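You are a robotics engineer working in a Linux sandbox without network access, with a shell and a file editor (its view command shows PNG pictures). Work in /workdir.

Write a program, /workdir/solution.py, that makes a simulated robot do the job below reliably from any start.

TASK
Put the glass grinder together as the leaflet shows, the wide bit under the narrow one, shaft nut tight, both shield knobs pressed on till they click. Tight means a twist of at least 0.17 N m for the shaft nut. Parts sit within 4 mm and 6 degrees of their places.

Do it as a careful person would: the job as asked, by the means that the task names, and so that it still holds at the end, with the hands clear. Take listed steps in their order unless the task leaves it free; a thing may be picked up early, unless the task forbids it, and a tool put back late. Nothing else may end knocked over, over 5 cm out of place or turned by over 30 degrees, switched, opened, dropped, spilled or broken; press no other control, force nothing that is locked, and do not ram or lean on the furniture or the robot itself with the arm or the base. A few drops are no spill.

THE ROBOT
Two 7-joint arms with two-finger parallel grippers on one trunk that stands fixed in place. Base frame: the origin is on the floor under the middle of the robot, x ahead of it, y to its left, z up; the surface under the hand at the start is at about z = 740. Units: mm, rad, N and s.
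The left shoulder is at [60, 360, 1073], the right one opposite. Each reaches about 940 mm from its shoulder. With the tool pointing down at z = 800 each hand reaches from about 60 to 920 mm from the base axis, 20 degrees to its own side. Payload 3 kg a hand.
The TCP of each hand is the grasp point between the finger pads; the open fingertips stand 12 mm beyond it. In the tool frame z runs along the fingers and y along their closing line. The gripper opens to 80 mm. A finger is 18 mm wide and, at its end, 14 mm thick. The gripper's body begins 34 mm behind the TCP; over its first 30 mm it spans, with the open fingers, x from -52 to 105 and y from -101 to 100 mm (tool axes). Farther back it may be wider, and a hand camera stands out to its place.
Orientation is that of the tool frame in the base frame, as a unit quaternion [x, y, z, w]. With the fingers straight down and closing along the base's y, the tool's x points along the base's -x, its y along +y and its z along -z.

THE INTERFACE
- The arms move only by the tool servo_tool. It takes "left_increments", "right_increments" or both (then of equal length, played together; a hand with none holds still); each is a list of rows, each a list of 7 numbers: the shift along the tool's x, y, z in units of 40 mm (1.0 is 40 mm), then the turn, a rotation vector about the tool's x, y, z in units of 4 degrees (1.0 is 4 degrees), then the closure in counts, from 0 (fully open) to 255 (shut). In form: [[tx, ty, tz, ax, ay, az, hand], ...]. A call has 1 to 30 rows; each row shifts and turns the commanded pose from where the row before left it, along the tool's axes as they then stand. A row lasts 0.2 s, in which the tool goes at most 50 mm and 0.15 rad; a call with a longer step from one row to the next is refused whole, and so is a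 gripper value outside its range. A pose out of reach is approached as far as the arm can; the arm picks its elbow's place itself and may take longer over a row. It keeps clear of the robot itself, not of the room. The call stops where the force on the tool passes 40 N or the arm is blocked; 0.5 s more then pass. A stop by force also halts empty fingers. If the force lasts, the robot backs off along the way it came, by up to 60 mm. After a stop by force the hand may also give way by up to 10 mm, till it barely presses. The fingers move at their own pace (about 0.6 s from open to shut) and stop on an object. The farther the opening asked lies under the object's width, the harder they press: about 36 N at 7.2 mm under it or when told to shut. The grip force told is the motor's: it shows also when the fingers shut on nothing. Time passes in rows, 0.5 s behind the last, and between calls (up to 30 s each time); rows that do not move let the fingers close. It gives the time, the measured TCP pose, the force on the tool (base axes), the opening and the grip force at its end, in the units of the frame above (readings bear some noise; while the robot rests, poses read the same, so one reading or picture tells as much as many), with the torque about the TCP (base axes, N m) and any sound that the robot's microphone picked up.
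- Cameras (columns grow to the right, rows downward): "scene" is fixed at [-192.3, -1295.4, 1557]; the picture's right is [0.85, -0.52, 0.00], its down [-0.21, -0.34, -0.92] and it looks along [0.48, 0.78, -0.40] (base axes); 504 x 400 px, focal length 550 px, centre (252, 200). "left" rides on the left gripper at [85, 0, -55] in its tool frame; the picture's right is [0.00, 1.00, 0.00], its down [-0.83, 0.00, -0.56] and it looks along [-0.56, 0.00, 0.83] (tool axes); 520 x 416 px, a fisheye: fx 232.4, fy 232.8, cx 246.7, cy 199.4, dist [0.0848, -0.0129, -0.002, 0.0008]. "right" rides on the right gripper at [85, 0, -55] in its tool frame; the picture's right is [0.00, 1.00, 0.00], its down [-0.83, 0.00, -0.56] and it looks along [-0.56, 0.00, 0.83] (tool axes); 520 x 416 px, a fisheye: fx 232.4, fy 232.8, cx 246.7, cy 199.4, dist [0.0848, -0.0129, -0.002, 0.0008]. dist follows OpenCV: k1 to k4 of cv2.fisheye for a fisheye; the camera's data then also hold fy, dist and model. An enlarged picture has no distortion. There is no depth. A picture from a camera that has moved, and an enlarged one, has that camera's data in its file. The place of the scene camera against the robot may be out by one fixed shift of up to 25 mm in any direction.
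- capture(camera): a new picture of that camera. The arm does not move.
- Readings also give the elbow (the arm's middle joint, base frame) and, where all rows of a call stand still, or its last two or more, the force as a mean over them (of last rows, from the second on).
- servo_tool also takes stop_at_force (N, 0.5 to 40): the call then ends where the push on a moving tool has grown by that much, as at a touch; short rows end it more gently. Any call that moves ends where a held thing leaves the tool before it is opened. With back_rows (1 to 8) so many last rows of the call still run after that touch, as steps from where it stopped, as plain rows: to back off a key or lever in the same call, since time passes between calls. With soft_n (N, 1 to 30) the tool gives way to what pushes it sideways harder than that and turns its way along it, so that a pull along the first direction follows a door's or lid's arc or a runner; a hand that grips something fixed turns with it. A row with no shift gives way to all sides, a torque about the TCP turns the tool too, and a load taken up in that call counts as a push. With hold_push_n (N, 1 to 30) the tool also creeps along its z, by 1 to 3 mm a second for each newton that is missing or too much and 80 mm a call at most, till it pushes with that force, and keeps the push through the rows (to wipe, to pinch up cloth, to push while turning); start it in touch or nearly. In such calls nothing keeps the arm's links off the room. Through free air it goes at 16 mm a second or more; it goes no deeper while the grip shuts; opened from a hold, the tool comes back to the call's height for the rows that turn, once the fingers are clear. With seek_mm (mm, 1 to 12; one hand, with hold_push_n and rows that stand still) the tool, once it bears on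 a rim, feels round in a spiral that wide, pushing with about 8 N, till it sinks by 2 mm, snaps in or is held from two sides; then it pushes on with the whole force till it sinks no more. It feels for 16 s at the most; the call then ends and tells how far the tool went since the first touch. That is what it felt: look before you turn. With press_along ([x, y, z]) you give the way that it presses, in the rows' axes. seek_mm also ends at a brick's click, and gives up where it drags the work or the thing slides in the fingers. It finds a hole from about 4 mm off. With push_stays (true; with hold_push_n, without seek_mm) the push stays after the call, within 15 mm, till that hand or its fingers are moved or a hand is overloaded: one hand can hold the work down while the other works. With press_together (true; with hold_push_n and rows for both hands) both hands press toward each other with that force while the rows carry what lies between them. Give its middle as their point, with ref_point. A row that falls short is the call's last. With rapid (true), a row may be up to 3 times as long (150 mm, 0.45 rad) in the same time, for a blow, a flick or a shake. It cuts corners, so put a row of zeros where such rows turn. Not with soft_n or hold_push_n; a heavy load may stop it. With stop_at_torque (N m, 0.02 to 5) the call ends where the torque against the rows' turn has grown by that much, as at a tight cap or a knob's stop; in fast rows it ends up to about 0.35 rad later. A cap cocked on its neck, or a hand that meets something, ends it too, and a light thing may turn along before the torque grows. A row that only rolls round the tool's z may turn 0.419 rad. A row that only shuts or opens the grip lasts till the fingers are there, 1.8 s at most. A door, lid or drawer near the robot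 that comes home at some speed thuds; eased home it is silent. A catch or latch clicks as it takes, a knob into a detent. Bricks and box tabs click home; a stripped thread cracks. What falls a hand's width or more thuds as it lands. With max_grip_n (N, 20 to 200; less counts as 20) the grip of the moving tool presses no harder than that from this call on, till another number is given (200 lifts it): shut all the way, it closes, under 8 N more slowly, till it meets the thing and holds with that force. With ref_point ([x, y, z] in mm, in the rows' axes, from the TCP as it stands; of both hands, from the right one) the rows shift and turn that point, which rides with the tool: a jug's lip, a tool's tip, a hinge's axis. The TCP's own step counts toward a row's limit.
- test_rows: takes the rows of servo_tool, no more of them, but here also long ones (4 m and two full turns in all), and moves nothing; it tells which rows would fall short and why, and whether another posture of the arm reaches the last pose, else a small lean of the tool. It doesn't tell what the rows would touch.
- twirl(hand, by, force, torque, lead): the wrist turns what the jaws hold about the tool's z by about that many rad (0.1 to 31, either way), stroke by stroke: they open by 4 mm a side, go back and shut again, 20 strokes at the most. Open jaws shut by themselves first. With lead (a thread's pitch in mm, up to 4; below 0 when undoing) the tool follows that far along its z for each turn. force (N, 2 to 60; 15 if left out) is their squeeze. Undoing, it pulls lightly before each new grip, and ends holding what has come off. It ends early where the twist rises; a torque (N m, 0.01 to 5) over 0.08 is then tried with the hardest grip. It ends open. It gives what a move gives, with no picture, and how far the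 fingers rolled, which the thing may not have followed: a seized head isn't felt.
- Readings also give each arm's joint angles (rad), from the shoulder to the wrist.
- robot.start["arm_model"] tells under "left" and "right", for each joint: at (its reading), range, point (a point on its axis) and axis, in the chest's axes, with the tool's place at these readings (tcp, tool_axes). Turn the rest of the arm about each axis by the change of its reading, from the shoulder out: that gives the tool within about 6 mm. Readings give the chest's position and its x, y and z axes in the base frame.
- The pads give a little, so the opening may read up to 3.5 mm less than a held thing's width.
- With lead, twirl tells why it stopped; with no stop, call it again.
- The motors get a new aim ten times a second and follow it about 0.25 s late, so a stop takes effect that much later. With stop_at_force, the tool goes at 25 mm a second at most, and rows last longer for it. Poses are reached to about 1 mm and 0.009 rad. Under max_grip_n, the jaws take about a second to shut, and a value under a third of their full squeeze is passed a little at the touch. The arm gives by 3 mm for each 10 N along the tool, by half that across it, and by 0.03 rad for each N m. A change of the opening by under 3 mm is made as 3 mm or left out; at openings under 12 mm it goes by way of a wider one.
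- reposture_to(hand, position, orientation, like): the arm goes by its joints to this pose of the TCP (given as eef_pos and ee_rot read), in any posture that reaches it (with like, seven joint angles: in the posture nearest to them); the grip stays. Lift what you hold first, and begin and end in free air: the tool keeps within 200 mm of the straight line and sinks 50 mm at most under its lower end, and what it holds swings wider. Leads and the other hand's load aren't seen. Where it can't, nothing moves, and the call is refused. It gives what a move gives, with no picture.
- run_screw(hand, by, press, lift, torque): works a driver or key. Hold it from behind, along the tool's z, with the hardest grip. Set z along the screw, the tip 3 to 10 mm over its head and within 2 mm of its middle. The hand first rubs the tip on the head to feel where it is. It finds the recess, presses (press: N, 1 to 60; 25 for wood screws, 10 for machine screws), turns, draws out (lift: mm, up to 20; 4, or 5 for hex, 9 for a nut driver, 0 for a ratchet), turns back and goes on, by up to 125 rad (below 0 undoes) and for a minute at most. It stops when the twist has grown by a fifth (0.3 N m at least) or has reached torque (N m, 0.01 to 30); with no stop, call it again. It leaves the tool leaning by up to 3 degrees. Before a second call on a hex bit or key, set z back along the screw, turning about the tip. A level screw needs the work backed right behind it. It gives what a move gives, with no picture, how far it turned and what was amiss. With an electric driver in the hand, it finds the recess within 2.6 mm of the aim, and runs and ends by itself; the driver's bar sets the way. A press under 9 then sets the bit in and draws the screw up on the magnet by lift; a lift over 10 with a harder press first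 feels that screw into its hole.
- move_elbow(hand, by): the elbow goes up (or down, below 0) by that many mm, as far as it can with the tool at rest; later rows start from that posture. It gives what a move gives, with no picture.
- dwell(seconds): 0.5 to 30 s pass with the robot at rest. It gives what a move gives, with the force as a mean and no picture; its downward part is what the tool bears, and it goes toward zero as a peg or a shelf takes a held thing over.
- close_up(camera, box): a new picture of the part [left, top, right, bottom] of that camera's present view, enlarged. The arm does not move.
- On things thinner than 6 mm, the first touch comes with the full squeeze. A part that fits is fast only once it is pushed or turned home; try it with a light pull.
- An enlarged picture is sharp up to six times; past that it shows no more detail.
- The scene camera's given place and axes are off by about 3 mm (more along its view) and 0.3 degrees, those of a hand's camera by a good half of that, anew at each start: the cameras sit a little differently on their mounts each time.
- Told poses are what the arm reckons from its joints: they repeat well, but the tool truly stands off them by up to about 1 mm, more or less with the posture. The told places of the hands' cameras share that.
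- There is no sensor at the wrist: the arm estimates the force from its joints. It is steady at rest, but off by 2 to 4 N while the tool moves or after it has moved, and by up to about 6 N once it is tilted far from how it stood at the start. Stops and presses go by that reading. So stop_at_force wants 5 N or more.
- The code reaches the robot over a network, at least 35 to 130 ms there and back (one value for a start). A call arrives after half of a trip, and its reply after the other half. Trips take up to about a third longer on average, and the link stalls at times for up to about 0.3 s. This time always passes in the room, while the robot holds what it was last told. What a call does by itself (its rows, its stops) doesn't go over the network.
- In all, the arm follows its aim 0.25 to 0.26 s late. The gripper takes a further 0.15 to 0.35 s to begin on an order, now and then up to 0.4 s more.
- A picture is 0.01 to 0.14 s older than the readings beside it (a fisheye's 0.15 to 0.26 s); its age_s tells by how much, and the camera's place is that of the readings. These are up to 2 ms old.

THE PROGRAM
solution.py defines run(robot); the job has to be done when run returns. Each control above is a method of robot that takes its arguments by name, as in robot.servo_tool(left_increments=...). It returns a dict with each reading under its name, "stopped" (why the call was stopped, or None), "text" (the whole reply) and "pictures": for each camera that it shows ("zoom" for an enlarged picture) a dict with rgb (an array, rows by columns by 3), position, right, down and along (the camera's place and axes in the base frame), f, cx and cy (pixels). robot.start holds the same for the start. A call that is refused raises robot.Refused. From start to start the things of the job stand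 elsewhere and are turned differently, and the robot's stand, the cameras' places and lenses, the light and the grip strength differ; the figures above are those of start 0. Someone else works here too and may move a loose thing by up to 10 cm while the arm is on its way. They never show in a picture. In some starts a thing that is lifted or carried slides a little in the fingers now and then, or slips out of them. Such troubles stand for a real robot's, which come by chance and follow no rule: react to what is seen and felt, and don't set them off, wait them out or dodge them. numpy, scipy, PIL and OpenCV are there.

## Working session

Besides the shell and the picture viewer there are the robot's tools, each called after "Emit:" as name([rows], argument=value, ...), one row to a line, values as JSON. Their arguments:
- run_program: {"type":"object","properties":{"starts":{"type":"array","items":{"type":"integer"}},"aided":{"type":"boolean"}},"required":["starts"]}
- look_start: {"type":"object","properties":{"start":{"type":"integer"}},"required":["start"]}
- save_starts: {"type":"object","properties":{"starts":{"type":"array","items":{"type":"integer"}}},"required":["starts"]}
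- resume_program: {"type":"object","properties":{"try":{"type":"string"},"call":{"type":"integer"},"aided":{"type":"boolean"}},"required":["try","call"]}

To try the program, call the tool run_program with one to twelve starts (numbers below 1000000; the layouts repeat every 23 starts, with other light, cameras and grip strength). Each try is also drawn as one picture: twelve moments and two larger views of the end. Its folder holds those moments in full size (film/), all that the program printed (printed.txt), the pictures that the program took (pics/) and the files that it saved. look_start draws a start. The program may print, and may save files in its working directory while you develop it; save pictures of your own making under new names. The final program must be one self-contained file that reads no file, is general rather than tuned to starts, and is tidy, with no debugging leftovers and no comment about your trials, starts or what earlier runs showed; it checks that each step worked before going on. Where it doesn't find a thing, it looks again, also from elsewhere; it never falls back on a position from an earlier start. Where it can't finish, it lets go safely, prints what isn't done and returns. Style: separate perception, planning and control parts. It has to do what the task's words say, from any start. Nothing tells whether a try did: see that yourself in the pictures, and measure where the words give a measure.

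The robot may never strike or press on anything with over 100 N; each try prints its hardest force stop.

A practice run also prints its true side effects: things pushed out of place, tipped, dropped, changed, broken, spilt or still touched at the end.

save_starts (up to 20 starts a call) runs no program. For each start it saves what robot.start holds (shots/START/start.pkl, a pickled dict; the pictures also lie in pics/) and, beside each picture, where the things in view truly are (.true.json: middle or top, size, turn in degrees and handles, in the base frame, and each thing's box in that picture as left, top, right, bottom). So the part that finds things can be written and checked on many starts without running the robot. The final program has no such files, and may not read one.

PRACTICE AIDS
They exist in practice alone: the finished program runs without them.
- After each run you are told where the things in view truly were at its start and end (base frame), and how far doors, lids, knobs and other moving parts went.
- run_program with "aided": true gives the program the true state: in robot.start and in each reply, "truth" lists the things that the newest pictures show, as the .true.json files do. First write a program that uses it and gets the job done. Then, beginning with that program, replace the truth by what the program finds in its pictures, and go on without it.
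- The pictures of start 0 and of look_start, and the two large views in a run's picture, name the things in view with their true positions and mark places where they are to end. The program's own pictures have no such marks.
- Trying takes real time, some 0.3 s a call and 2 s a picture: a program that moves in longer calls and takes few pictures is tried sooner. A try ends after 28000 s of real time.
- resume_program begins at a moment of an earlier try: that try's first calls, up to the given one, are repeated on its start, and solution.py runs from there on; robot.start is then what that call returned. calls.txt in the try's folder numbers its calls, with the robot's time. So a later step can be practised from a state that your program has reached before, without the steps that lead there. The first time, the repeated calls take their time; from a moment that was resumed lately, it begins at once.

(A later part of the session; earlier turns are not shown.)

```bash
cd /workdir/src; cat kin.py space.py plan.py
```

```text
from survey import *

# ======================================================================
# PLANNING: kinematics
# ======================================================================

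DOWNWARD = turn(Y, 180)


def tool_pose(position, yaw=0.0, lean=0.0):
    """A hand over a point; its camera looks toward yaw, and lean tips the fingers that way."""
    return shift(*position) @ turn(Z, yaw) @ turn(Y, -lean) @ DOWNWARD


def lean_and_yaw(pose):
    """Splits a hand's orientation into a lean from straight down (rotation vector) and a yaw."""
    axis = np.cross(-Z, pose[:3, 2])
    lean = unit(axis) * math.radians(angle_between(-Z, pose[:3, 2]))
    upright = cv2.Rodrigues(-lean)[0] @ pose[:3, :3]
    return lean, heading(-upright[:, 0])


class Kinematics:
    """One arm's joints, for many poses at a time."""

    def __init__(self, start, hand):
        model = start["arm_model"][hand]
        chest = frame(Rotation.from_matrix(np.transpose(start["chest axes"])).as_matrix(), start["chest position"])
        self.at = np.array(model["at"])
        self.low, self.high = np.transpose(model["range"])
        self.points = carry(chest, model["point"])
        self.axes = unit(np.array(model["axis"]) @ chest[:3, :3].T)
        self.tool = chest @ frame(Rotation.from_matrix(np.transpose(model["tool_axes"])).as_matrix(), model["tcp"])
        self.skew = np.array([np.cross(np.eye(3), axis) for axis in self.axes])
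        self.shoulder = self.points[0]
        self.mirror = float(np.sign(self.axes[0, 2]))
        wrist = carry(inverse(self.tool), self.points[5])
        self.wrist_depth, self.wrist_offset = -wrist[2], length(wrist[:2])

    def forward(self, joints):
        """Tool poses, joint points and joint axes."""
        count = len(joints)
        rotation, origin = np.tile(np.eye(3), (count, 1, 1)), np.zeros((count, 3))
        points, axes = np.zeros((2, count, 7, 3))
        angles = (joints - self.at)[:, :, None, None]
        steps = np.eye(3) + np.sin(angles) * self.skew + (1 - np.cos(angles)) * (self.skew @ self.skew)
        for k in range(7):
            points[:, k] = rotation @ self.points[k] + origin
            axes[:, k] = rotation @ self.axes[k]
            rotation = rotation @ steps[:, k]
            origin = points[:, k] - rotation @ self.points[k]
        poses = np.tile(np.eye(4), (count, 1, 1))
        poses[:, :3, :3] = rotation @ self.tool[:3, :3]
        poses[:, :3, 3] = rotation @ self.tool[:3, 3] + origin
        return poses, points, axes

    def _converge(self, targets, joints, rounds, pull):
        """Damped least squares; pull draws the elbow toward the plane above the shoulder."""
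        lever = 300.0
        for _ in range(rounds):
            poses, points, axes = self.forward(joints)
            error = np.hstack([(targets[:, :3, 3] - poses[:, :3, 3]) / lever,
                               rotvec(targets[:, :3, :3] @ poses[:, :3, :3].transpose(0, 2, 1))])
            jacobian = np.concatenate([np.cross(axes, poses[:, None, :3, 3] - points) / lever, axes], 2)
            wish = np.zeros_like(joints)
            wish[:, 2] = -pull * joints[:, 2]
            rest = error - np.einsum("nji,nj->ni", jacobian, wish)
            square = jacobian.transpose(0, 2, 1) @ jacobian + 2e-3 * np.eye(6)
            step = wish + (jacobian @ np.linalg.solve(square, rest[:, :, None]))[:, :, 0]
            joints = joints + step / np.maximum(1, np.abs(step).max(1, keepdims=True) / 0.35)
            joints[:, :6] = np.clip(joints[:, :6], self.low[:6], self.high[:6])
            joints[:, 3] = np.maximum(joints[:, 3], 0.56)
        return joints, np.linalg.norm(error, axis=1) * lever

    def stretch(self, tools):
        """How far from the shoulder the wrist has to be at least for each pose."""
        way = tools[..., :3, 3] - self.wrist_depth * tools[..., :3, 2] - self.shoulder
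        along = (way * tools[..., :3, 2]).sum(-1)
        return np.hypot(along, np.sqrt(np.maximum((way ** 2).sum(-1) - along ** 2, 0)) - self.wrist_offset)

    def links(self, joints):
        """The middles of balls that fill the forearm and the wrist."""
        _, (points,), (axes,) = self.forward(np.array([joints], float))
        elbow, wrist, bulge = points[3], points[5], 68 * axes[5]
        return np.array([*np.linspace(elbow, wrist, 5), wrist + bulge, wrist - bulge, points[6]])

    def spare(self, joints):
        """How far the joints are from their ends and from a stretched elbow (rad)."""
        room = np.minimum(joints - self.low, self.high - joints)
        return np.minimum(room.min(-1), 1.5 * (joints[..., 3] - 0.56))

    def solve(self, targets):
        """Elbow-up postures for the poses, and the room that each leaves (negative: out of reach)."""
        targets = np.asarray(targets)
        way = targets[:, :3, 3] - self.shoulder
        bearing = np.arctan2(way[:, 1], way[:, 0])
        yaws = np.radians([lean_and_yaw(pose)[1] for pose in targets])
        joints = np.tile([0.0, 0.35, 0.0, 1.8, 0.0, 1.0, 0.0], (len(targets), 1))
        joints[:, 0], joints[:, 6] = self.mirror * bearing, self.mirror * (bearing - yaws)
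        joints, _ = self._converge(targets, joints, 14, 0.5)
        joints, error = self._converge(targets, joints, 8, 0.0)
        middle = (self.low[6] + self.high[6]) / 2
        joints[:, 6] = (joints[:, 6] - middle + math.pi) % (2 * math.pi) - math.pi + middle
        return joints, np.where(error < 1.0, self.spare(joints), -error / 100)

    def track(self, joints, path):
        """The postures along a path of close poses, from a given posture, and the least room on it."""
        postures, room = [], np.inf
        joints = np.array([joints], float)
        for pose in path:
            joints, error = self._converge(pose[None], joints, 4, 0.0)
            postures.append(joints[0])
            room = min(room, self.spare(joints[0]) if error[0] < 4 else -1.0)
            if room < 0:
                break
        return np.array(postures), room


def straight(a, b, step=40.0, swing=7.0):
    """Poses from a (left out) to b, at most step mm and swing degrees apart."""
    distance, angle = gap(a, b)
    count = max(1, math.ceil(distance / step), math.ceil(angle / swing))
    return [between(a, b, (k + 1) / count) for k in range(count)]


def sweep(a, b, long_way, step=40.0, swing=7.0):
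    """Like straight, but the hand's lean and its yaw change apart, the yaw the short or the long way round."""
    (lean_a, yaw_a), (lean_b, yaw_b) = lean_and_yaw(a), lean_and_yaw(b)
    change = (yaw_b - yaw_a + 180) % 360 - 180
    if long_way:
        change -= math.copysign(360, change)
    angle = abs(change) + math.degrees(length(lean_b - lean_a))
    count = max(1, math.ceil(gap(a, b)[0] / step), math.ceil(angle / swing))
    path = []
    for share in (np.arange(count) + 1) / count:
        lean = cv2.Rodrigues(lean_a + share * (lean_b - lean_a))[0]
        rotation = lean @ (turn(Z, yaw_a + share * change) @ DOWNWARD)[:3, :3]
        path.append(frame(rotation, a[:3, 3] + share * (b[:3, 3] - a[:3, 3])))
    return path
from kin import *

# ======================================================================
# PLANNING: free space, paths and viewpoints
# ======================================================================

LINK_RADIUS = 60.0
LINK = Shape(15.0).turned([(0, -50), (LINK_RADIUS, -50), (LINK_RADIUS, 50), (0, 50)], weight=0)
FULL_STRETCH = 712.0
CRUISING = 50.0


def parking_pose(arm):
    return tool_pose((420, 480 * arm.side, 1100))


def arm_bodies(arm, tool, joints, opening):
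    return [(hand_shape(round(opening)), tool)] + [(LINK, shift(*ball)) for ball in arm.kinematics.links(joints)]


class Space:
    """Tells how much room a body or an arm has among obstacles."""

    def __init__(self, bodies):
        self.bodies = list(bodies)
        self.middles, self.halves = np.stack([shape.extent(pose) for shape, pose in self.bodies], 1)

    def nearby(self, middle, half, margin):
        """The obstacles that may lie within a margin of an upright box, the nearest first."""
        gaps = (abs(self.middles - middle) - self.halves - half).max(1)
        return [self.bodies[k] for k in np.argsort(gaps)[:(gaps < margin).sum()]]

    def room(self, shape, pose, cap, least=-np.inf):
        """The gap to the nearest obstacle, up to cap; it gives up once that is under least."""
        for body in self.nearby(*shape.extent(pose), cap):
            cap = clearance(shape, pose, *body, cap)
            if cap < least:
                break
        return cap

    def distance(self, points, cap):
        bodies = self.nearby((points.max(0) + points.min(0)) / 2, np.ptp(points, axis=0) / 2, cap)
        distances = (shape.distance(carry(inverse(pose), points), cap) for shape, pose in bodies)
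        return functools.reduce(np.minimum, distances, np.full(len(points), cap))

    def link_room(self, arm, joints):
        return self.distance(arm.kinematics.links(joints), 2 * LINK_RADIUS).min() - LINK_RADIUS


def reach_cost(arm, tools):
    """A first price for poses of the hand by their lean and by the arm's stretch; infinite out of reach."""
    lean = np.degrees(np.arccos(np.clip(-tools[..., 2, 2], -1, 1)))
    stretch = arm.kinematics.stretch(tools)
    cost = (lean / 45) ** 2 + np.maximum(0, (stretch - FULL_STRETCH + 50) / 50) ** 2
    return np.where((stretch < FULL_STRETCH) & (lean < 100), cost, np.inf)


def joint_cost(spare):
    return np.where(spare > 0.12, 2 * np.maximum(0, 1 - spare / 0.6) ** 2, np.inf)


def withdrawn(arm, pose, offset):
    """A pose of the hand shifted, and drawn toward the shoulder where that would take it out of reach."""
    most = max(FULL_STRETCH - 12, arm.kinematics.stretch(pose))
    inward = unit((arm.kinematics.shoulder - pose[:3, 3]) * (1, 1, 0))
    pose = moved(pose, offset)
    return moved(pose, inward * max(0.0, 1.1 * (arm.kinematics.stretch(pose) - most)))


def climb(arm, pose, height):
    """Poses from a given one up to a height."""
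    rise = max(height - pose[2, 3], 0.5)
    return [withdrawn(arm, pose, Z * part) for part in np.linspace(0, rise, math.ceil((rise - 1) / 20) + 1)]


def find_path(arm, target, space):
    """A way for a hand and its load: the legs of poses up and across, and the one down to the target; or None."""
    start = arm.pose
    shapes = [(hand_shape(round(arm.opening)), SAME)] + ([(arm.load.kind.shape, arm.hold)] if arm.load else [])
    corners = np.vstack([carry(own, shape.corners) for shape, own in shapes])

    def is_free(poses, margin):
        return all(space.room(shape, pose @ own, margin, margin) >= margin for shape, own in shapes
                   for pose in poses[len(poses) // 2::-1] + poses[len(poses) // 2 + 1:])

    def is_high(poses):
        return all(carry(pose, corners)[:, 2].min() > TABLE + CRUISING for pose in poses)

    def is_in_reach(poses):
        postures, spare = arm.kinematics.track(arm.joints, poses)
        return spare > 0.03 and all(space.link_room(arm, joints) > 0 for joints in postures[1::2])

    if arm.kinematics.solve([target])[1][0] < 0:
        return None
    is_short = gap(start, target)[0] < 40 and gap(start, target)[1] < 15
    lowest = min(start[2, 3], target[2, 3])
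    middle = np.array([520.0, 250.0 * arm.side, 1050.0])
    detours = [[]] + [[tool_pose(middle, yaw * arm.side)] for yaw in (-60, -130, 10)]
    for detour, rise in itertools.product(detours, (0, 25, 55, 90, 130, 180, 240, 310)):
        up, down = climb(arm, start, lowest + rise), climb(arm, target, lowest + rise)[::-1]
        stops, up, down = [up[-1], *detour, down[0]], up[1:], down[1:]
        for long_ways in itertools.product((False, True), repeat=len(stops) - 1):
            across = [sweep(a, b, long_way) for a, b, long_way in zip(stops, stops[1:], long_ways)]
            way = sum(across, [])
            if ((is_free(way, 2) if is_short else is_high(way) and is_free(stops[:1] + way, 22))
                    and is_free(up[1:] + down[:-1], 0) and is_in_reach(up[1::2] + way + down[::-2][::-1])):
                return [up, *across], down
    return None


def find_viewpoint(arms, centre, radius, space, blockers, earlier):
    """An arm and a pose from which its camera sees a ball well, and from another side than the earlier eyes."""
    probes = centre + np.vstack([ring(6) * radius * 0.5, Z * 0])
    options = []
    for arm in arms:
        for farther, lean, yaw in itertools.product((1.0, 1.4, 2.0), (-22, 0, 18), range(0, 360, 20)):
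            tool = tool_pose((0, 0, 0), yaw, lean)
            camera = tool @ arm.camera.mount
            eye = centre - camera[:3, 2] * (165 + 1.1 * radius) * farther
            tool = moved(tool, eye - camera[:3, 3])
            alike = sum(max(0.0, 1 - angle_between(eye - centre, other - centre) / 55) ** 2 for other in earlier)
            distance, angle = gap(arm.pose, tool)
            cost = reach_cost(arm, tool) + 1.5 * (farther - 1) + 8 * alike + distance / 700 + angle / 300
            options.append((float(cost), arm, tool, eye))
    best = (np.inf, None, None)
    for cost, arm, tool, eye in sorted(options, key=lambda option: option[0]):
        if cost >= best[0]:
            break
        hidden = np.zeros(len(probes), bool)
        for shape, pose in blockers:
            hidden |= shape.hides(carry(inverse(pose), probes), carry(inverse(pose), eye))
        cost += 8 * hidden.mean()
        if cost >= best[0] or space.room(hand_shape(round(arm.opening)), tool, 28, 27) < 27:
            continue
        (joints,), (spare,) = arm.kinematics.solve([tool])
        cost += joint_cost(spare)
        if cost < best[0] and space.link_room(arm, joints) > 15:
            best = (cost, arm, tool)
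    return best[1:]
from space import *

# ======================================================================
# PLANNING: grasps, and routes from where a part lies to its seat
# ======================================================================

PAD = np.array([(x, 0, z) for x in np.arange(-8.5, 9) for z in np.arange(-5.5, 12)])
PAD_WEIGHTS = np.clip((9 - np.maximum(abs(PAD[:, 0]), abs(PAD[:, 2] - 3))) / 2.5, 0, 1)
LEAST_ROOM = 1.2
HOVER = 4.0


@dataclass(eq=False)
class Grasp:
    """A pose of the hand in a part's frame."""
    kind: Kind
    pose: np.ndarray
    pinch: Pinch
    cost: float = 0.0

    @property
    def width(self):
        return self.pinch.width

    @property
    def opening(self):
        return max(round(self.width + self.pinch.bulge) + 9, 13)

    def fits(self):
        """Does the hand, shut and open, touch the part with its pads alone?"""
        return all(clearance(hand_shape(opening), self.pose, self.kind.shape, SAME, 2.0) >= LEAST_ROOM
                   for opening in (round(self.width) + 4, self.opening))


@dataclass
class Stance:
    """An arm that holds a part somewhere."""
    arm: object
    grasp: Grasp
    tool: np.ndarray
    cost: float

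    @property
    def part(self):
< truncated lines 324-347 >
...inch.half, 0.5)
    reaches = half + (1.5 if kind.is_round else 4, 6)
    ticks = [np.linspace(-reach, reach, 2 * min(math.ceil(reach / 1.5), 8) + 1) for reach in reaches]
    places = np.array([(u, 0, v) for u, v in itertools.product(*ticks)])
    centre = carry(inverse(pinch.pose), kind.shape.centre)
    rows = []
    for angle in range(0, 360, 15):
        tool = turn(Y, angle) @ shift(0, 0, -3)
        touch = (places[:, None] + carry(tool, PAD))[..., ::2]
        weights = np.clip(half + 0.5 - abs(touch), 0, 1).prod(2) * PAD_WEIGHTS
        bearing = weights.sum(1)
        middles = (touch * weights[..., None]).sum(1) / (bearing[:, None] + 1e-9)
        rows += [(moved(tool, place), *row) for place, *row in zip(places, bearing, middles - centre[::2])]
    most = max(bearing for _, bearing, _ in rows)
    for tool, bearing, lever in rows:
        if bearing > 0.3 * most:
            aside = abs(tool[0, 3] + 3 * tool[0, 2]) / 8 if kind.is_round else 0
            cost = pinch.cost + 3 * (1 - bearing / most) ** 2 + (lever[0] / 55) ** 2 + abs(lever[1]) / 150 + aside
            yield Grasp(kind, pinch.pose @ tool, pinch, cost)
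            yield Grasp(kind, pinch.pose @ tool @ ROUND_ABOUT, pinch, cost)


@functools.lru_cache(None)
def grasps_of(kind):
    """All grasps of a part that differ by more than its symmetries, the cheapest first."""
    found = {}
    for pinch in kind.pinches:
        for grasp in pinch_grasps(kind, pinch):
            twins = np.round((kind.symmetries @ grasp.pose)[:, :3].reshape(-1, 12) * 10 + 0.013).astype(int)
            found.setdefault(tuple(twins[np.lexsort(twins.T)[0]]), grasp)
    return sorted(found.values(), key=lambda grasp: grasp.cost)


class Station:
    """The ways in which an arm can hold a part that stands in one of some like poses, worked out as needed."""

    def __init__(self, arm, space, poses, grasps, least=LEAST_ROOM, shunned=()):
        self.arm, self.space, self.grasps, self.least = arm, space, grasps, least
        self.tools = poses[None] @ np.array([grasp.pose for grasp in grasps])[:, None]
        lowest = (self.tools[..., 2, :3] @ hand_shape(13).corners.T).min(-1) + self.tools[..., 2, 3]
        self.costs = np.where(lowest > TABLE + least, reach_cost(arm, self.tools), np.inf)
        for tool in shunned:
            alike = (self.tools[..., :3, :3] * tool[:3, :3]).sum((2, 3)) > 2.85
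            self.costs += 2.0 * (alike & (np.linalg.norm(self.tools[..., :3, 3] - tool[:3, 3], axis=2) < 15))
        self.bounds = self.costs.min(1)
        self.known = {}

    def best(self, k):
        """The cheapest stance for the k-th grasp, or None."""
        if k not in self.known:
            self.known[k] = self._work_out(k) if self.grasps[k].fits else None
        return self.known[k]

    def _work_out(self, k):
        grasp, hand, least, best = self.grasps[k], hand_shape(self.grasps[k].opening), self.least, None
        shut = hand_shape(round(grasp.width) - 3 * grasp.kind.is_soft)
        near = np.flatnonzero(np.isfinite(self.costs[k]))
        if len(near) <= 4:
            near = [s for s in near if self.space.room(hand, self.tools[k, s], 2.0, least) >= least]
        if not len(near):
            return None
        tools = self.tools[k, near]
        postures, spare = self.arm.kinematics.solve(tools)
        costs = self.costs[k, near] + joint_cost(spare) + 0.1 * abs(postures[:, 6] - self.arm.joints[6])
        for s in np.argsort(costs):
            if costs[s] >= (best.cost - 0.1 if best else np.inf):
                break
            room = self.space.room(hand, tools[s], 7.0, least)
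            if room < least:
                continue
            above = min(self.space.room(hand, withdrawn(self.arm, tools[s], way_out(tools[s]) * rise), 14.0, least)
                        for rise in (12, 30, 50))
            cost = costs[s] + (1 - room / 7) ** 2 + 2 * (1 - above / 14) ** 2
            if above >= least and cost < (best.cost if best else np.inf):
                if self.space.link_room(self.arm, postures[s]) > 5 and self.space.room(shut, tools[s], 1.0) > least - 1.2:
                    best = Stance(self.arm, grasp, tools[s], float(cost))
        return best


class Held:
    """Stands in for a station where the part is in a hand already."""

    def __init__(self, arm):
        self.arm, self.bounds = arm, np.zeros(1)
        self.grasps = [Grasp(arm.load.kind, inverse(arm.hold), arm.grasp.pinch)]
        self.grasps[0].fits = True

    def best(self, k):
        return Stance(self.arm, self.grasps[k], self.arm.pose, 0.0)


def best_carry(start, end, limit=np.inf):
    """The cheapest grasp that serves at two stations: its cost and both stances, or None."""
    own = np.array([grasp.cost for grasp in start.grasps])
    bounds, best, found = own + start.bounds + end.bounds, None, 0
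    for k in np.argsort(bounds):
        if bounds[k] >= limit or found == 25:
            break
        place = end.best(k)
        pick = place and own[k] + place.cost + start.bounds[k] < limit and start.best(k)
        if pick:
            found += 1
            if own[k] + pick.cost + place.cost < limit:
                limit = own[k] + pick.cost + place.cost
                best = (limit, pick, place)
    return best


def spread_out(station):
    """The numbers of a station's cheapest grasps, one for each turn and neighbourhood."""
    chosen = {}
    for k in np.argsort([grasp.cost for grasp in station.grasps] + station.bounds):
        pose = station.grasps[k].pose
        key = (*np.round(pose[:3, :3].ravel(), 2), *np.round((pose[:3, 3] + 3 * pose[:3, 2]) / 11))
        if station.bounds[k] < 3.5 and key not in chosen and station.grasps[k].fits:
            chosen[key] = k
    return np.array(list(chosen.values()), int)


def find_meeting(giver, taker, giving, taking, space):
    """Where two hands can both hold a part, given their grasps: the cost and the part's pose, or None."""
    wrists = [carry(grasp.pose, (0, 0, -200)) for grasp in (giving, taking)]
    middle = (giving.pose[:3, 3] + taking.pose[:3, 3]) / 2
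    across = unit(wrists[0] - wrists[1]) * giver.side
    ahead = unit(np.cross(across, np.cross(middle - sum(wrists) / 2, across)))
    own = inverse(frame(np.stack([np.cross(across, ahead), across, ahead], 1), middle))
    parts = np.array([shift(x, 0, z) @ turn(Z, yaw) @ turn(Y, 180 - pitch) @ own for (x, z), yaw, pitch
                      in itertools.product(((500, 980), (600, 1060)), (0, -25, 25), (-15, 10, 35, 60))])
    costs, postures = np.zeros(len(parts)), []
    for arm, grasp in ((giver, giving), (taker, taking)):
        joints, spare = arm.kinematics.solve(parts @ grasp.pose)
        costs += joint_cost(spare - 0.1) + 0.2 * reach_cost(arm, parts @ grasp.pose)
        postures.append(joints)
    for k in np.argsort(costs)[:np.isfinite(costs).sum()]:
        hands = [(hand_shape(grasp.opening), parts[k] @ grasp.pose) for grasp in (giving, taking)]
        other = Space(arm_bodies(giver, hands[0][1], postures[0][k], giving.opening))
        if (all(space.room(*body, 30) >= 30 for body in (*hands, (giving.kind.shape, parts[k])))
                and other.link_room(taker, postures[1][k]) > 25):
            return costs[k], parts[k]
    return None


def hands_are_apart(giving, taking):
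    """Can one hand come to a part, and the other leave it, along their fingers?"""
    return all(clearance(hand_shape(giving.opening), giving.pose @ shift(0, 0, -a),
                         hand_shape(taking.opening), taking.pose @ shift(0, 0, -b), 9.0) > 8.0
               for a, b in ((0, 0), (0, 25), (25, 0), (0, 60), (60, 0)))


def best_handover(start, end, space):
    """The cheapest route on which one hand picks a part and the other takes it from there, or None."""
    firsts, seconds = spread_out(start), spread_out(end)
    if not len(firsts) or not len(seconds):
        return None
    twins = start.grasps[0].kind.symmetries
    giving = np.array([start.grasps[k].pose for k in firsts])[:, None, None]
    taking = (twins[None] @ np.array([end.grasps[k].pose for k in seconds])[:, None])[None]
    own = [np.array([station.grasps[k].cost + station.bounds[k] for k in numbers])
           for station, numbers in ((start, firsts), (end, seconds))]
    apart = [np.linalg.norm((giving - taking)[..., :3, :] @ (0, 0, depth, 1), axis=-1) for depth in (3, -50, -200)]
    costs = own[0][:, None, None] + own[1][:, None] + 2 * np.maximum(0, 1 - apart[2] / 330)
    costs = np.where((apart[0] > 27) & (apart[1] > 75) & (apart[2] > 250), costs, np.inf)
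    for flat_index in np.argsort(costs, axis=None)[:min(6000, np.isfinite(costs).sum())]:
        i, j, s = np.unravel_index(flat_index, costs.shape)
        first, second = start.grasps[firsts[i]], end.grasps[seconds[j]]
        second = Grasp(second.kind, twins[s] @ second.pose, second.pinch)
        if start.best(firsts[i]) and end.best(seconds[j]) and hands_are_apart(first, second):
            meeting = find_meeting(start.arm, end.arm, first, second, space)
            if meeting:
                give, take = (Stance(arm, grasp, meeting[1] @ grasp.pose, 0.0)
                              for arm, grasp in ((start.arm, first), (end.arm, second)))
                return Route(costs[i, j, s] + meeting[0], start.best(firsts[i]), give=give, take=take)
    return None


def find_free_spot(arms, space):
    """A bare place on the table that both hands reach."""
    spots = np.array([(x, y, TABLE + 8) for x in range(380, 720, 15) for y in range(-220, 221, 15)], float)
    standing = Space(body for body in space.bodies if body[0].radius < 1000)
    room = np.min([standing.distance(spots + Z * rise, 160.0) - rise / 3 for rise in (0, 60, 120)], axis=0)
    far = np.max([np.linalg.norm(spots[:, :2] - arm.kinematics.shoulder[:2], axis=1) for arm in arms], axis=0)
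    return spots[np.argmax(np.minimum(room, 110) - np.maximum(far - 700, 0) - far / 20)] - Z * 8


def resting_poses(kind, lie, spot):
    """All poses in which a thing can rest at a spot in a given way."""
    yaws = [0] if kind.is_round and abs(lie[2, 2]) > 0.9 else range(0, 360, 15)
    twins = kind.symmetries[::len(kind.symmetries) // len(kind.twins) // 2] if kind.is_round and len(yaws) > 1 \
        else kind.symmetries
    return np.array([kind.resting(turn(Z, yaw) @ lie, *spot) @ twin for yaw in yaws for twin in twins])


def seat_station(arm, space, step, seat, grasps, least=LEAST_ROOM):
    station = Station(arm, space, seat @ step.kind.symmetries, grasps, least)
    if step.screwed:
        station.bounds[[abs(grasp.pose[2, 2]) < 0.995 or length(grasp.pose[:2, 3]) > 2 for grasp in grasps]] = np.inf
    return station


def plan_regrip(arms, step, seat, space):
    """The stance in which a hand can hold a part all the way down to its seat, or None."""
    for least, arm in itertools.product((LEAST_ROOM, 0.0), arms):
        station = seat_station(arm, space, step, seat, grasps_of(step.kind), least)
        found = best_carry(station, station)
        if found:
            return found[1]
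    return None


@functools.lru_cache(None)
def touches_of(kind):
    """Poses in which the parted fingertips hover over a flat thing, priced by how far off its middle."""
    low, high = kind.shape.boxes[0]
    pinch, touches = Pinch(SAME, 16, (0, 0)), []
    places = itertools.product(*np.linspace(low + 12, high - 12, 5).T[:2], [high[2] + HOVER])
    for place, yaw, lean in itertools.product(places, range(0, 360, 15), (0, -20, -35, -46)):
        tool = tool_pose(place, yaw, lean) @ shift(9, 0, -12)
        tips = carry(tool, [(-9, 24 * side, 12) for side in SIDES])[:, :2]
        if (tips > low[:2]).all() and (tips < high[:2]).all():
            touches.append(Grasp(kind, tool, pinch, length(place[:2] - kind.shape.centre[:2]) / 60))
    return touches


def best_drag(arms, thing, space):
    """The cheapest route on which a hand's fingertips draw a flat thing nearer, or None."""
    arm = min(arms, key=lambda arm: length(arm.kinematics.shoulder - thing.centre))
    home, shape = unit((arm.kinematics.shoulder - thing.centre) * (1, 1, 0)), thing.kind.shape
    space = Space(body for body in space.bodies if body[0].extent(body[1])[:, 2].sum() > TABLE + 1)
    least, ends = min(15.0, space.room(shape, thing.pose, 15.0) - 1), []
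    for swing in (0, -20, 20, -40, 40):
        poses = (moved(thing.pose, carry(turn(Z, swing), home) * far) for far in range(15, 136, 15))
        ends += list(itertools.takewhile(lambda pose: space.room(shape, pose, 15.0) >= least, poses))[2:]
    if not ends:
        return None
    end = min(ends, key=lambda pose: length(pose[:3, 3] - arm.kinematics.shoulder))
    found = best_carry(*(Station(arm, space, pose[None], touches_of(thing.kind)) for pose in (thing.pose, end)))
    return found and Route(found[0] + 20, found[1], drag=found[2])


def best_rest(starts, thing, space, spot, limit):
    """The cheapest route that sets a thing down at a spot, more upright than it was or else nearer; or None."""
    kind, best = thing.kind, None
    tilt = min(angle_between((thing.pose @ twin)[:3, 2], Z) for twin in kind.twins)
    most = tilt + (-20 if length((thing.centre - spot)[:2]) < 60 else 20)
    for lie in kind.lies:
        its_tilt = kind.gap(kind.about_centre(lie), SAME)[1]
        poses, detour = resting_poses(kind, lie, spot), 2.0 + its_tilt / 15
        for start in starts:
            if its_tilt < most or start.arm.load:
                found = best_carry(start, Station(start.arm, space, poses, start.grasps), limit - detour)
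                if found:
                    limit = found[0] + detour
                    best = Route(limit, found[1], rest=found[2])
    return best


def plan_route(arms, thing, step, seat, space, shunned):
    """How to bring a thing, held or not, to its seat or nearer to it; None if no hand can do that."""
    kind, seat = thing.kind, moved(seat, Z * step.short)
    held = [Held(arm) for arm in arms if arm.load is thing]
    starts = held or [Station(arm, space, thing.pose @ kind.symmetries, grasps_of(kind), shunned=shunned) for arm in arms]
    best = Route(np.inf, None)
    for start in starts:
        end = seat_station(start.arm, space, step, seat, start.grasps, -0.5 if held else LEAST_ROOM)
        found = best_carry(start, end, best.cost)
        best = Route(found[0], found[1], place=found[2]) if found else best
    if best.cost < (np.inf if held else 6.0):
        return best
    if kind.can_be_set_down:
        best = best_rest(starts, thing, space, find_free_spot(arms, space), best.cost) or best
    elif kind.bears and not held:
        return best if best.pick else best_drag(arms, thing, space)
    else:
        for start in starts:
            taker = arms[start.arm is arms[0]]
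            route = best_handover(start, seat_station(taker, space, step, seat, grasps_of(kind)), space)
            best = route if route and route.cost + 2.0 < best.cost else best
    return best if best.pick else None
```

```bash
cd /workdir/src; cat parts.py
```

```text
from geom import *

# ======================================================================
# THE KIT: each part's frame lies under its middle, upright as assembled
# ======================================================================

TABLE = 740.0
DECK = 70.0


def housing_shape():
    """Origin under the shaft; the long slot is at the back, toward +y."""
    shape = Shape(2.5).box((-120, 120), (-90, 100), (5, DECK), 4.6).box((-110, 110), (-80, 90), (0, 5), weight=0)
    shape.turned([(0, DECK), (6.4, DECK), (6.4, 85), (4, 85), (4, 149.2), (3.2, 150), (0, 150)])
    for a in SIDES:
        shape.turned([(0, DECK), (10.5, DECK), (10.5, 92), (7.7, 92), (6.4, 90.9), (6.4, DECK)], (107 * a, 0))
        shape.box((-83.8, 83.8), (90 + 1.8 * a, 90 + 5.45 * a), (DECK, 84.2), 1.5)
        for b in SIDES:
            shape.box((105 * a + 1.8 * b, 105 * a + 5.45 * b), (18.2, 81.8), (DECK, 84.2), 1.5)
            shape.box((91 * a, 96 * a), (55 * b, 75 * b), (DECK, 77), 1.8)
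            shape.box((68 * a, 88 * a), (76 * b, 81 * b), (DECK, 77), 1.8)
    return shape


def tray_shape():
    """What stands inside it is white on white, so those edges count for little."""
    shape = Shape(2.0).box((-90, 90), (-75, 75), (0, 3.7), 0.3, weight=0.3)
    shape.turned([(0, 4), (11, 4), (11, 14), (7.2, 14), (7.2, 4)], weight=0.6, foot=0.2)
    for a in SIDES:
        shape.box((87 * a, 90.1 * a), (-75, 75), (4, 24), 0.6, foot=0)
        shape.box((-87, 87), (72 * a, 75.1 * a), (4, 24), 0.6, foot=0)
        for b in SIDES:
            shape.turned([(0, 4), (5.5, 4), (5.5, 24), (3, 24), (3, 29), (2.2, 29.8), (0, 29.8)], (68 * a, 52 * b), 0.25)
            shape.box((-15.4, 15.4), (22.8 * a + 8.8 * b, 22.8 * a + 11.4 * b), (4, 10), 1, 0.2)
            shape.box((12.9 * b, 15.4 * b), (22.8 * a - 8.8, 22.8 * a + 8.8), (4, 10), 1, 0.2)
    return shape


def grid_shape():
    """The rib runs along its +x edge, the notch is in its -x edge."""
    shape = Shape(2.0).box((-28.5, 40.5), (-75, 75), (0, 5), weight=0).box((40.5, 44.5), (-75, 75), (0, 17), 1)
    for z, normal, weight in ((0, -Z, 0.5), (5, Z, 1.0)):
        shape.line((-28.5, -35, z), (-28.5, 35, z), normal, -X, weight=weight)
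        for a in SIDES:
            shape.line((-44.5, 75 * a, z), (40.5, 75 * a, z), normal, a * Y, weight=weight)
            shape.line((-44.5, 35 * a, z), (-28.5, 35 * a, z), normal, -a * Y, weight=weight)
            shape.line((-44.5, 35 * a, 0.8 * z), (-44.5, 75 * a, 0.8 * z), normal, -X, weight=weight)
    for a in SIDES:
        shape.box((-44.5, -28.5), (35 * a, 75 * a), (0, 5), weight=0)
        shape.circle(3.5, 4, at=(23, 52 * a), weight=2).circle(3.25, 4, at=(-5, 52 * a), weight=2)
    return shape


def shield_shape():
    shape = Shape(2.5).box((-120, 120), (-40, 40), (0, 3.7)).box((-30, 30), (-6, 6), (3.7, 20), 2)
    for a in SIDES:
        shape.circle(4, 3.7, at=(107 * a, 0))
    return shape


def ring_shape(radius, height, edge, bore, lead_in, bands=()):
    shape = Shape(1.2).turned([(bore, 0), (radius - edge, 0), (radius, edge), (radius, height - edge),
                               (radius - edge, height), (bore, height)], foot=1)
    for z, up in ((0, -1), (height, 1)):
        shape.circle(bore + lead_in, z, (0, up), (-1, 0), weight=0.7).circle(bore, z - up * lead_in, (0, up), (-1, 0))
    for z in bands:
        shape.circle(radius, z, (1, 0.01), (1, -0.01), weight=0.5)
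    return shape


def knob_shape():
    shape = Shape(1.2).turned([(0, 0), (10, 0), (10, 12.6), (8, 14.6), (0, 14.6)], foot=1)
    return shape.circle(3.2, 0, (0, -1), (-1, 0), weight=2)


def block_shape(x, y, z, rounding):
    return Shape(1.5).box((-x / 2, x / 2), (-y / 2, y / 2), (0, z), rounding, foot=1)


def fence_shape():
    shape = Shape(1.5).box((-55, 55), (-6, 6), (7, 24), 1, foot=1)
    for a in SIDES:
        shape.turned([(0, 0), (2.75, 0), (2.75, 7), (0, 7)], (40 * a, 0))
    return shape


def post_shape():
    return Shape(1.5).turned([(0, 0), (6, 0), (6, 112), (9, 112), (9, 116), (3, 116), (3, 127.2), (2.2, 128), (0, 128)])


def board_shape():
    """Origin between the two cups for the posts."""
    shape = Shape(3.0).box((-150, 29.7), (-52.3, 177.3), (0, 14), 1.7)
    for a in SIDES:
        shape.turned([(0, 14), (11, 14), (11, 32), (7.4, 32), (7.4, 14)], (0, 27.5 * a))
        shape.box((-20, 20), (108.8 + 24.8 * a, 108.8 + 32.7 * a), (14, 25), 1)
    return shape


def rack_shape():
    shape = Shape(2.5).box((-50, 50), (-66.8, 66.8), (0, 12), 1.5)
    for slot, a in itertools.product((-45, 0, 45), SIDES):
        shape.box((-42, 42), (slot + 2.1 * a, slot + 8 * a), (12, 28), 0.5)
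    return shape


@functools.lru_cache(None)
def hand_shape(opening):
    """The gripper in the tool's frame, with its camera and the wrist behind it."""
    shape = Shape(3.0)
    for a in SIDES:
        for half, inner, outer, zs in ((9, 0, 14, (-6, 12)), (10, 4, 21, (-16, -6)), (10.5, 9, 26.5, (-34, -16))):
            shape.box((-half, half), (a * (opening / 2 + inner), a * (opening / 2 + outer)), zs, weight=0)
    for xs, half, zs in (((-21, 21), 101, (-52, -34)), ((-26, 26), 104, (-75, -52)), ((-33, 33), 104, (-115, -75)),
                         ((-52, -24), 18, (-82, -45)), ((71, 106), 14, (-82, -48)), ((26, 80), 6, (-98, -64)),
                         ((-47, 47), 90, (-160, -112))):
        shape.box(xs, (-half, half), zs, weight=0)
    return shape.turned([(0, -260), (50, -260), (50, -160), (0, -160)], weight=0)


def pads_shapes(opening):
    """The black pads as plain blocks, and those of their edges that the hand's camera sees sharply."""
    blocks, edges = Shape(1.0), Shape(1.0)
    for a in SIDES:
        blocks.box((-8.8, 8.8), (a * (opening / 2 + 0.7), a * (opening / 2 + 9.5)), (-5.6, 9.25), foot=1)
        for ends in (((8.8, 9.5, -4.5), (8.8, 9.5, 7.3)), ((8.8, 2, 9.25), (8.8, 8.3, 9.25)), ((-8.8, 1.5, -5.6), (-8.8, 6, -5.6))):
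            edges.line(*(ends + Y * opening / 2) * (1, a, 1), X, -Z)
    edges.skin = blocks.skin
    return blocks, edges


@dataclass
class Pinch:
    """Two faces by which a part can be held.

    Its frame closes along y; half is its extent along x and z; the part is wider by bulge on the fingers' way there.
    """
    pose: np.ndarray
    width: float
    half: tuple
    cost: float = 0.0
    bulge: float = 0.0


@dataclass(eq=False)
class Kind:
    """What is known about one sort of thing.

    Twins are turns that leave it the same, lies the ways it can rest; bears tells that things can lie on it, coloured
    how much of its rim shows its colour, squeeze by how many mm at most the fingers may close on it, and wobble by
    how many degrees it may lean about its x where it stands.
    """
    name: str
    shape: Shape
    colour: str
    twins: list = field(default_factory=lambda: [np.eye(4)])
    lies: list = field(default_factory=lambda: [np.eye(4)])
    pinches: list = field(default_factory=list)
    is_round: bool = False
    bears: bool = False
    coloured: float = 0.6
    squeeze: float = math.inf
    wobble: float = 0.4

    @property
    def is_soft(self):
        return math.isfinite(self.squeeze)

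    @property
    def can_be_set_down(self):
        return self.shape.radius < 30

    def about_centre(self, rotation):
        return shift(*self.shape.centre) @ rotation @ shift(*-self.shape.centre)

    def symmetries(self):
        spins = [turn(Z, angle) for angle in range(0, 360, 15 if self.is_round else 360)]
        return np.array([self.about_centre(spin @ twin) for twin in self.twins for spin in spins])

    def gap(self, a, b):
        """Distance and angle between two poses, as far as they can be told apart."""
        distance = length(carry(a, self.shape.centre) - carry(b, self.shape.centre))
        if self.is_round:
            return distance, min(angle_between((a @ twin)[:3, 2], b[:3, 2]) for twin in self.twins)
        return distance, min(gap(a @ twin, b)[1] for twin in self.twins)

    def resting(self, rotation, x, y, z):
        """Its pose with the given turn, its middle over (x, y) and its lowest point at z."""
        middle = carry(rotation, self.shape.centre)
        return moved(rotation, (x - middle[0], y - middle[1], z - carry(rotation, self.shape.corners)[:, 2].min()))


ROUND_ABOUT, OVER, ON_BACK, ON_END = turn(Z, 180), turn(X, 180), turn(X, 90), turn(Y, 90)
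BOX_TWINS = [SAME, ROUND_ABOUT, OVER, turn(Y, 180)]
ACROSS = turn(Z, 90)


def round_kind(name, shape, colour, twins, lies, **rest):
    width, _, height = shape.bounds[1] - shape.bounds[0]
    pinch = Pinch(shift(0, 0, height / 2), round(width + 0.2), (0, height / 2 - 0.5))
    return Kind(name, shape, colour, twins, lies, [pinch], True, **rest)


def block_kind(name, colour, x, y, z, rounding, lies=(SAME, ON_BACK, ON_END), **rest):
    middle = shift(0, 0, z / 2)
    pinches = [Pinch(middle, y, (x / 2, z / 2)), Pinch(middle @ ACROSS, x, (y / 2, z / 2)),
               Pinch(middle @ ON_BACK, z, (x / 2, y / 2))]
    return Kind(name, block_shape(x, y, z, rounding), colour, BOX_TWINS, lies,
                [pinch for pinch in pinches if pinch.width < 70], **rest)


LEAFLET = Kind("leaflet", Shape(6).box((0, 4), (-210, 210), (5, 302), foot=1), "white", lies=[turn(Y, 30)])
HOUSING = Kind("housing", housing_shape(), "teal", bears=True)
BOARD = Kind("board", board_shape(), "wood", bears=True)
RACK = Kind("rack", rack_shape(), "wood", [SAME, ROUND_ABOUT], bears=True)
TRAY = Kind("water tray", tray_shape(), "white", [SAME, ROUND_ABOUT], bears=True, coloured=0.4, pinches=[
    Pinch(shift(0, 73.5, 14), 3, (60, 10)), Pinch(shift(88.5, 0, 14) @ ACROSS, 3, (45, 10))])
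GRID = Kind("work grid", grid_shape(), "grey", bears=True, pinches=[Pinch(shift(42.5, 0, 11) @ ACROSS, 4, (75, 6))])
SHIELD = Kind("eye shield", shield_shape(), "grey", [SAME, ROUND_ABOUT], bears=True, pinches=[
    Pinch(shift(0, 0, 12), 12, (30, 8)), Pinch(shift(0, 0, 12) @ ACROSS, 60, (6, 8), 1.5)])
SEAL = round_kind("shaft seal", ring_shape(12, 8, 0.9, 4.15, 0.1), "red", [SAME, OVER], [SAME, ON_BACK], squeeze=2.0)
WIDE_BIT = round_kind("wide bit", ring_shape(12.55, 25, 0.5, 4.2, 1, (4, 21)), "brass", [SAME, OVER], [SAME, ON_BACK])
NARROW_BIT = round_kind("narrow bit", ring_shape(8.5, 20, 0.5, 4.2, 1, (7, 13)), "brass", [SAME, OVER], [SAME, ON_BACK])
NUT = round_kind("shaft nut", ring_shape(12.4, 12, 0.2, 4.2, 0.1), "black", [SAME, OVER], [SAME, ON_BACK])
KNOB = round_kind("shield knob", knob_shape(), "black", [SAME], [SAME, ON_BACK, OVER])
POST = Kind("shield post", post_shape(), "grey", lies=[SAME, turn(X, 88.5)], is_round=True, coloured=0.0,
            pinches=[Pinch(shift(0, 0, 60), 12, (0, 50), bulge=6)])
FILLER = block_kind("filler block", "blue", 24, 16, 25, 1)
SPONGE = block_kind("wick sponge", "yellow", 24, 16, 42, 1.5, squeeze=3.5)
WIDE_GUARD = block_kind("wide guard", "yellow", 160, 3, 85, 0.5, (turn(X, 2.5), ON_BACK), wobble=4.0)
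NARROW_GUARD = block_kind("narrow guard", "yellow", 56, 3, 85, 0.5, (turn(X, 2.5), ON_BACK), wobble=4.0)
FENCE = Kind("fence", fence_shape(), "orange", [SAME, ROUND_ABOUT], [SAME, ON_BACK, OVER], [
    Pinch(shift(0, 0, 15.5), 12, (55, 8.5)), Pinch(shift(0, 0, 15.5) @ ON_BACK, 17, (36, 6))])

# The holders, and what stands in them when the kit is laid out.
LOADS = {BOARD: [(POST, (0, 27.5, 14)), (POST, (0, -27.5, 14))],
         RACK: [(WIDE_GUARD, (0, -45, 12)), (NARROW_GUARD, (0, 0, 12)), (NARROW_GUARD, (0, 45, 12))]}


def loaded(holder, colour):
    shape = Shape(holder.shape.spacing).joined(holder.shape, np.zeros(3))
    for kind, offset in LOADS[holder]:
        shape.joined(kind.shape, np.array(offset))
    return Kind(holder.name, shape, colour, coloured=0.3)


@dataclass(eq=False)
class Step:
    """A part's seat in the housing's frame.

    It begins to engage entry mm above the seat. Its mates are the earlier steps whose parts take it, each with the
    place where they meet. The first grasp takes it no farther than short mm above the seat, with up to push N.
    """
    name: str
    kind: Kind
    seat: np.ndarray
    entry: float
    mates: list = field(default_factory=list)
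    short: float = 0.0
    push: float = 12.0
    screwed: bool = False
    clicks: bool = False


def leaflet_steps():
    """The leaflet's steps, in its order."""
    tray = Step("water tray", TRAY, shift(0, 0, DECK), 15)
    grids = [Step("work grid", GRID, turn(Z, 90 - 90 * a) @ shift(45, 0, 94), 6, [(tray, (68 * a, 52 * b)) for b in SIDES])
             for a in SIDES]
    posts = [Step("shield post", POST, shift(107 * a, 0, DECK), 22) for a in SIDES]
    pins = [(post, (107 * a, 0)) for a, post in zip(SIDES, posts)]
    return [
        tray,
        Step("shaft seal", SEAL, shift(0, 0, 85), 65, short=25, push=28),
        Step("filler block", FILLER, shift(0, -23, 74), 6, [(tray, (12 * a, -23)) for a in SIDES]),
        Step("wick sponge", SPONGE, shift(0, 23, 74), 6, [(tray, (12 * a, 23)) for a in SIDES]),
        Step("wide bit", WIDE_BIT, shift(0, 0, 93), 57),
        Step("narrow bit", NARROW_BIT, shift(0, 0, 118), 32),
        Step("shaft nut", NUT, shift(0, 0, 138), 12, screwed=True),
        *grids,
        Step("fence", FENCE, shift(0, -52, 92), 7, [(grid, (40 * a, -52)) for a, grid in zip(SIDES, grids)]),
        Step("wide guard", WIDE_GUARD, shift(0, 90, DECK), 14),
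        *[Step("narrow guard", NARROW_GUARD, shift(105 * a, 50, DECK) @ ACROSS, 14) for a in SIDES],
        *posts,
        Step("eye shield", SHIELD, shift(0, 0, 186), 12, pins),
        *[Step("shield knob", KNOB, shift(*place, 190), 8, [(post, place)], push=28, clicks=True) for post, place in pins]]


@dataclass(eq=False)
class Thing:
    """One piece of the kit, and where it is thought to be."""
    kind: Kind
    pose: np.ndarray

    @property
    def centre(self):
        return carry(self.pose, self.kind.shape.centre)

    @property
    def body(self):
        return self.kind.shape, self.pose
```

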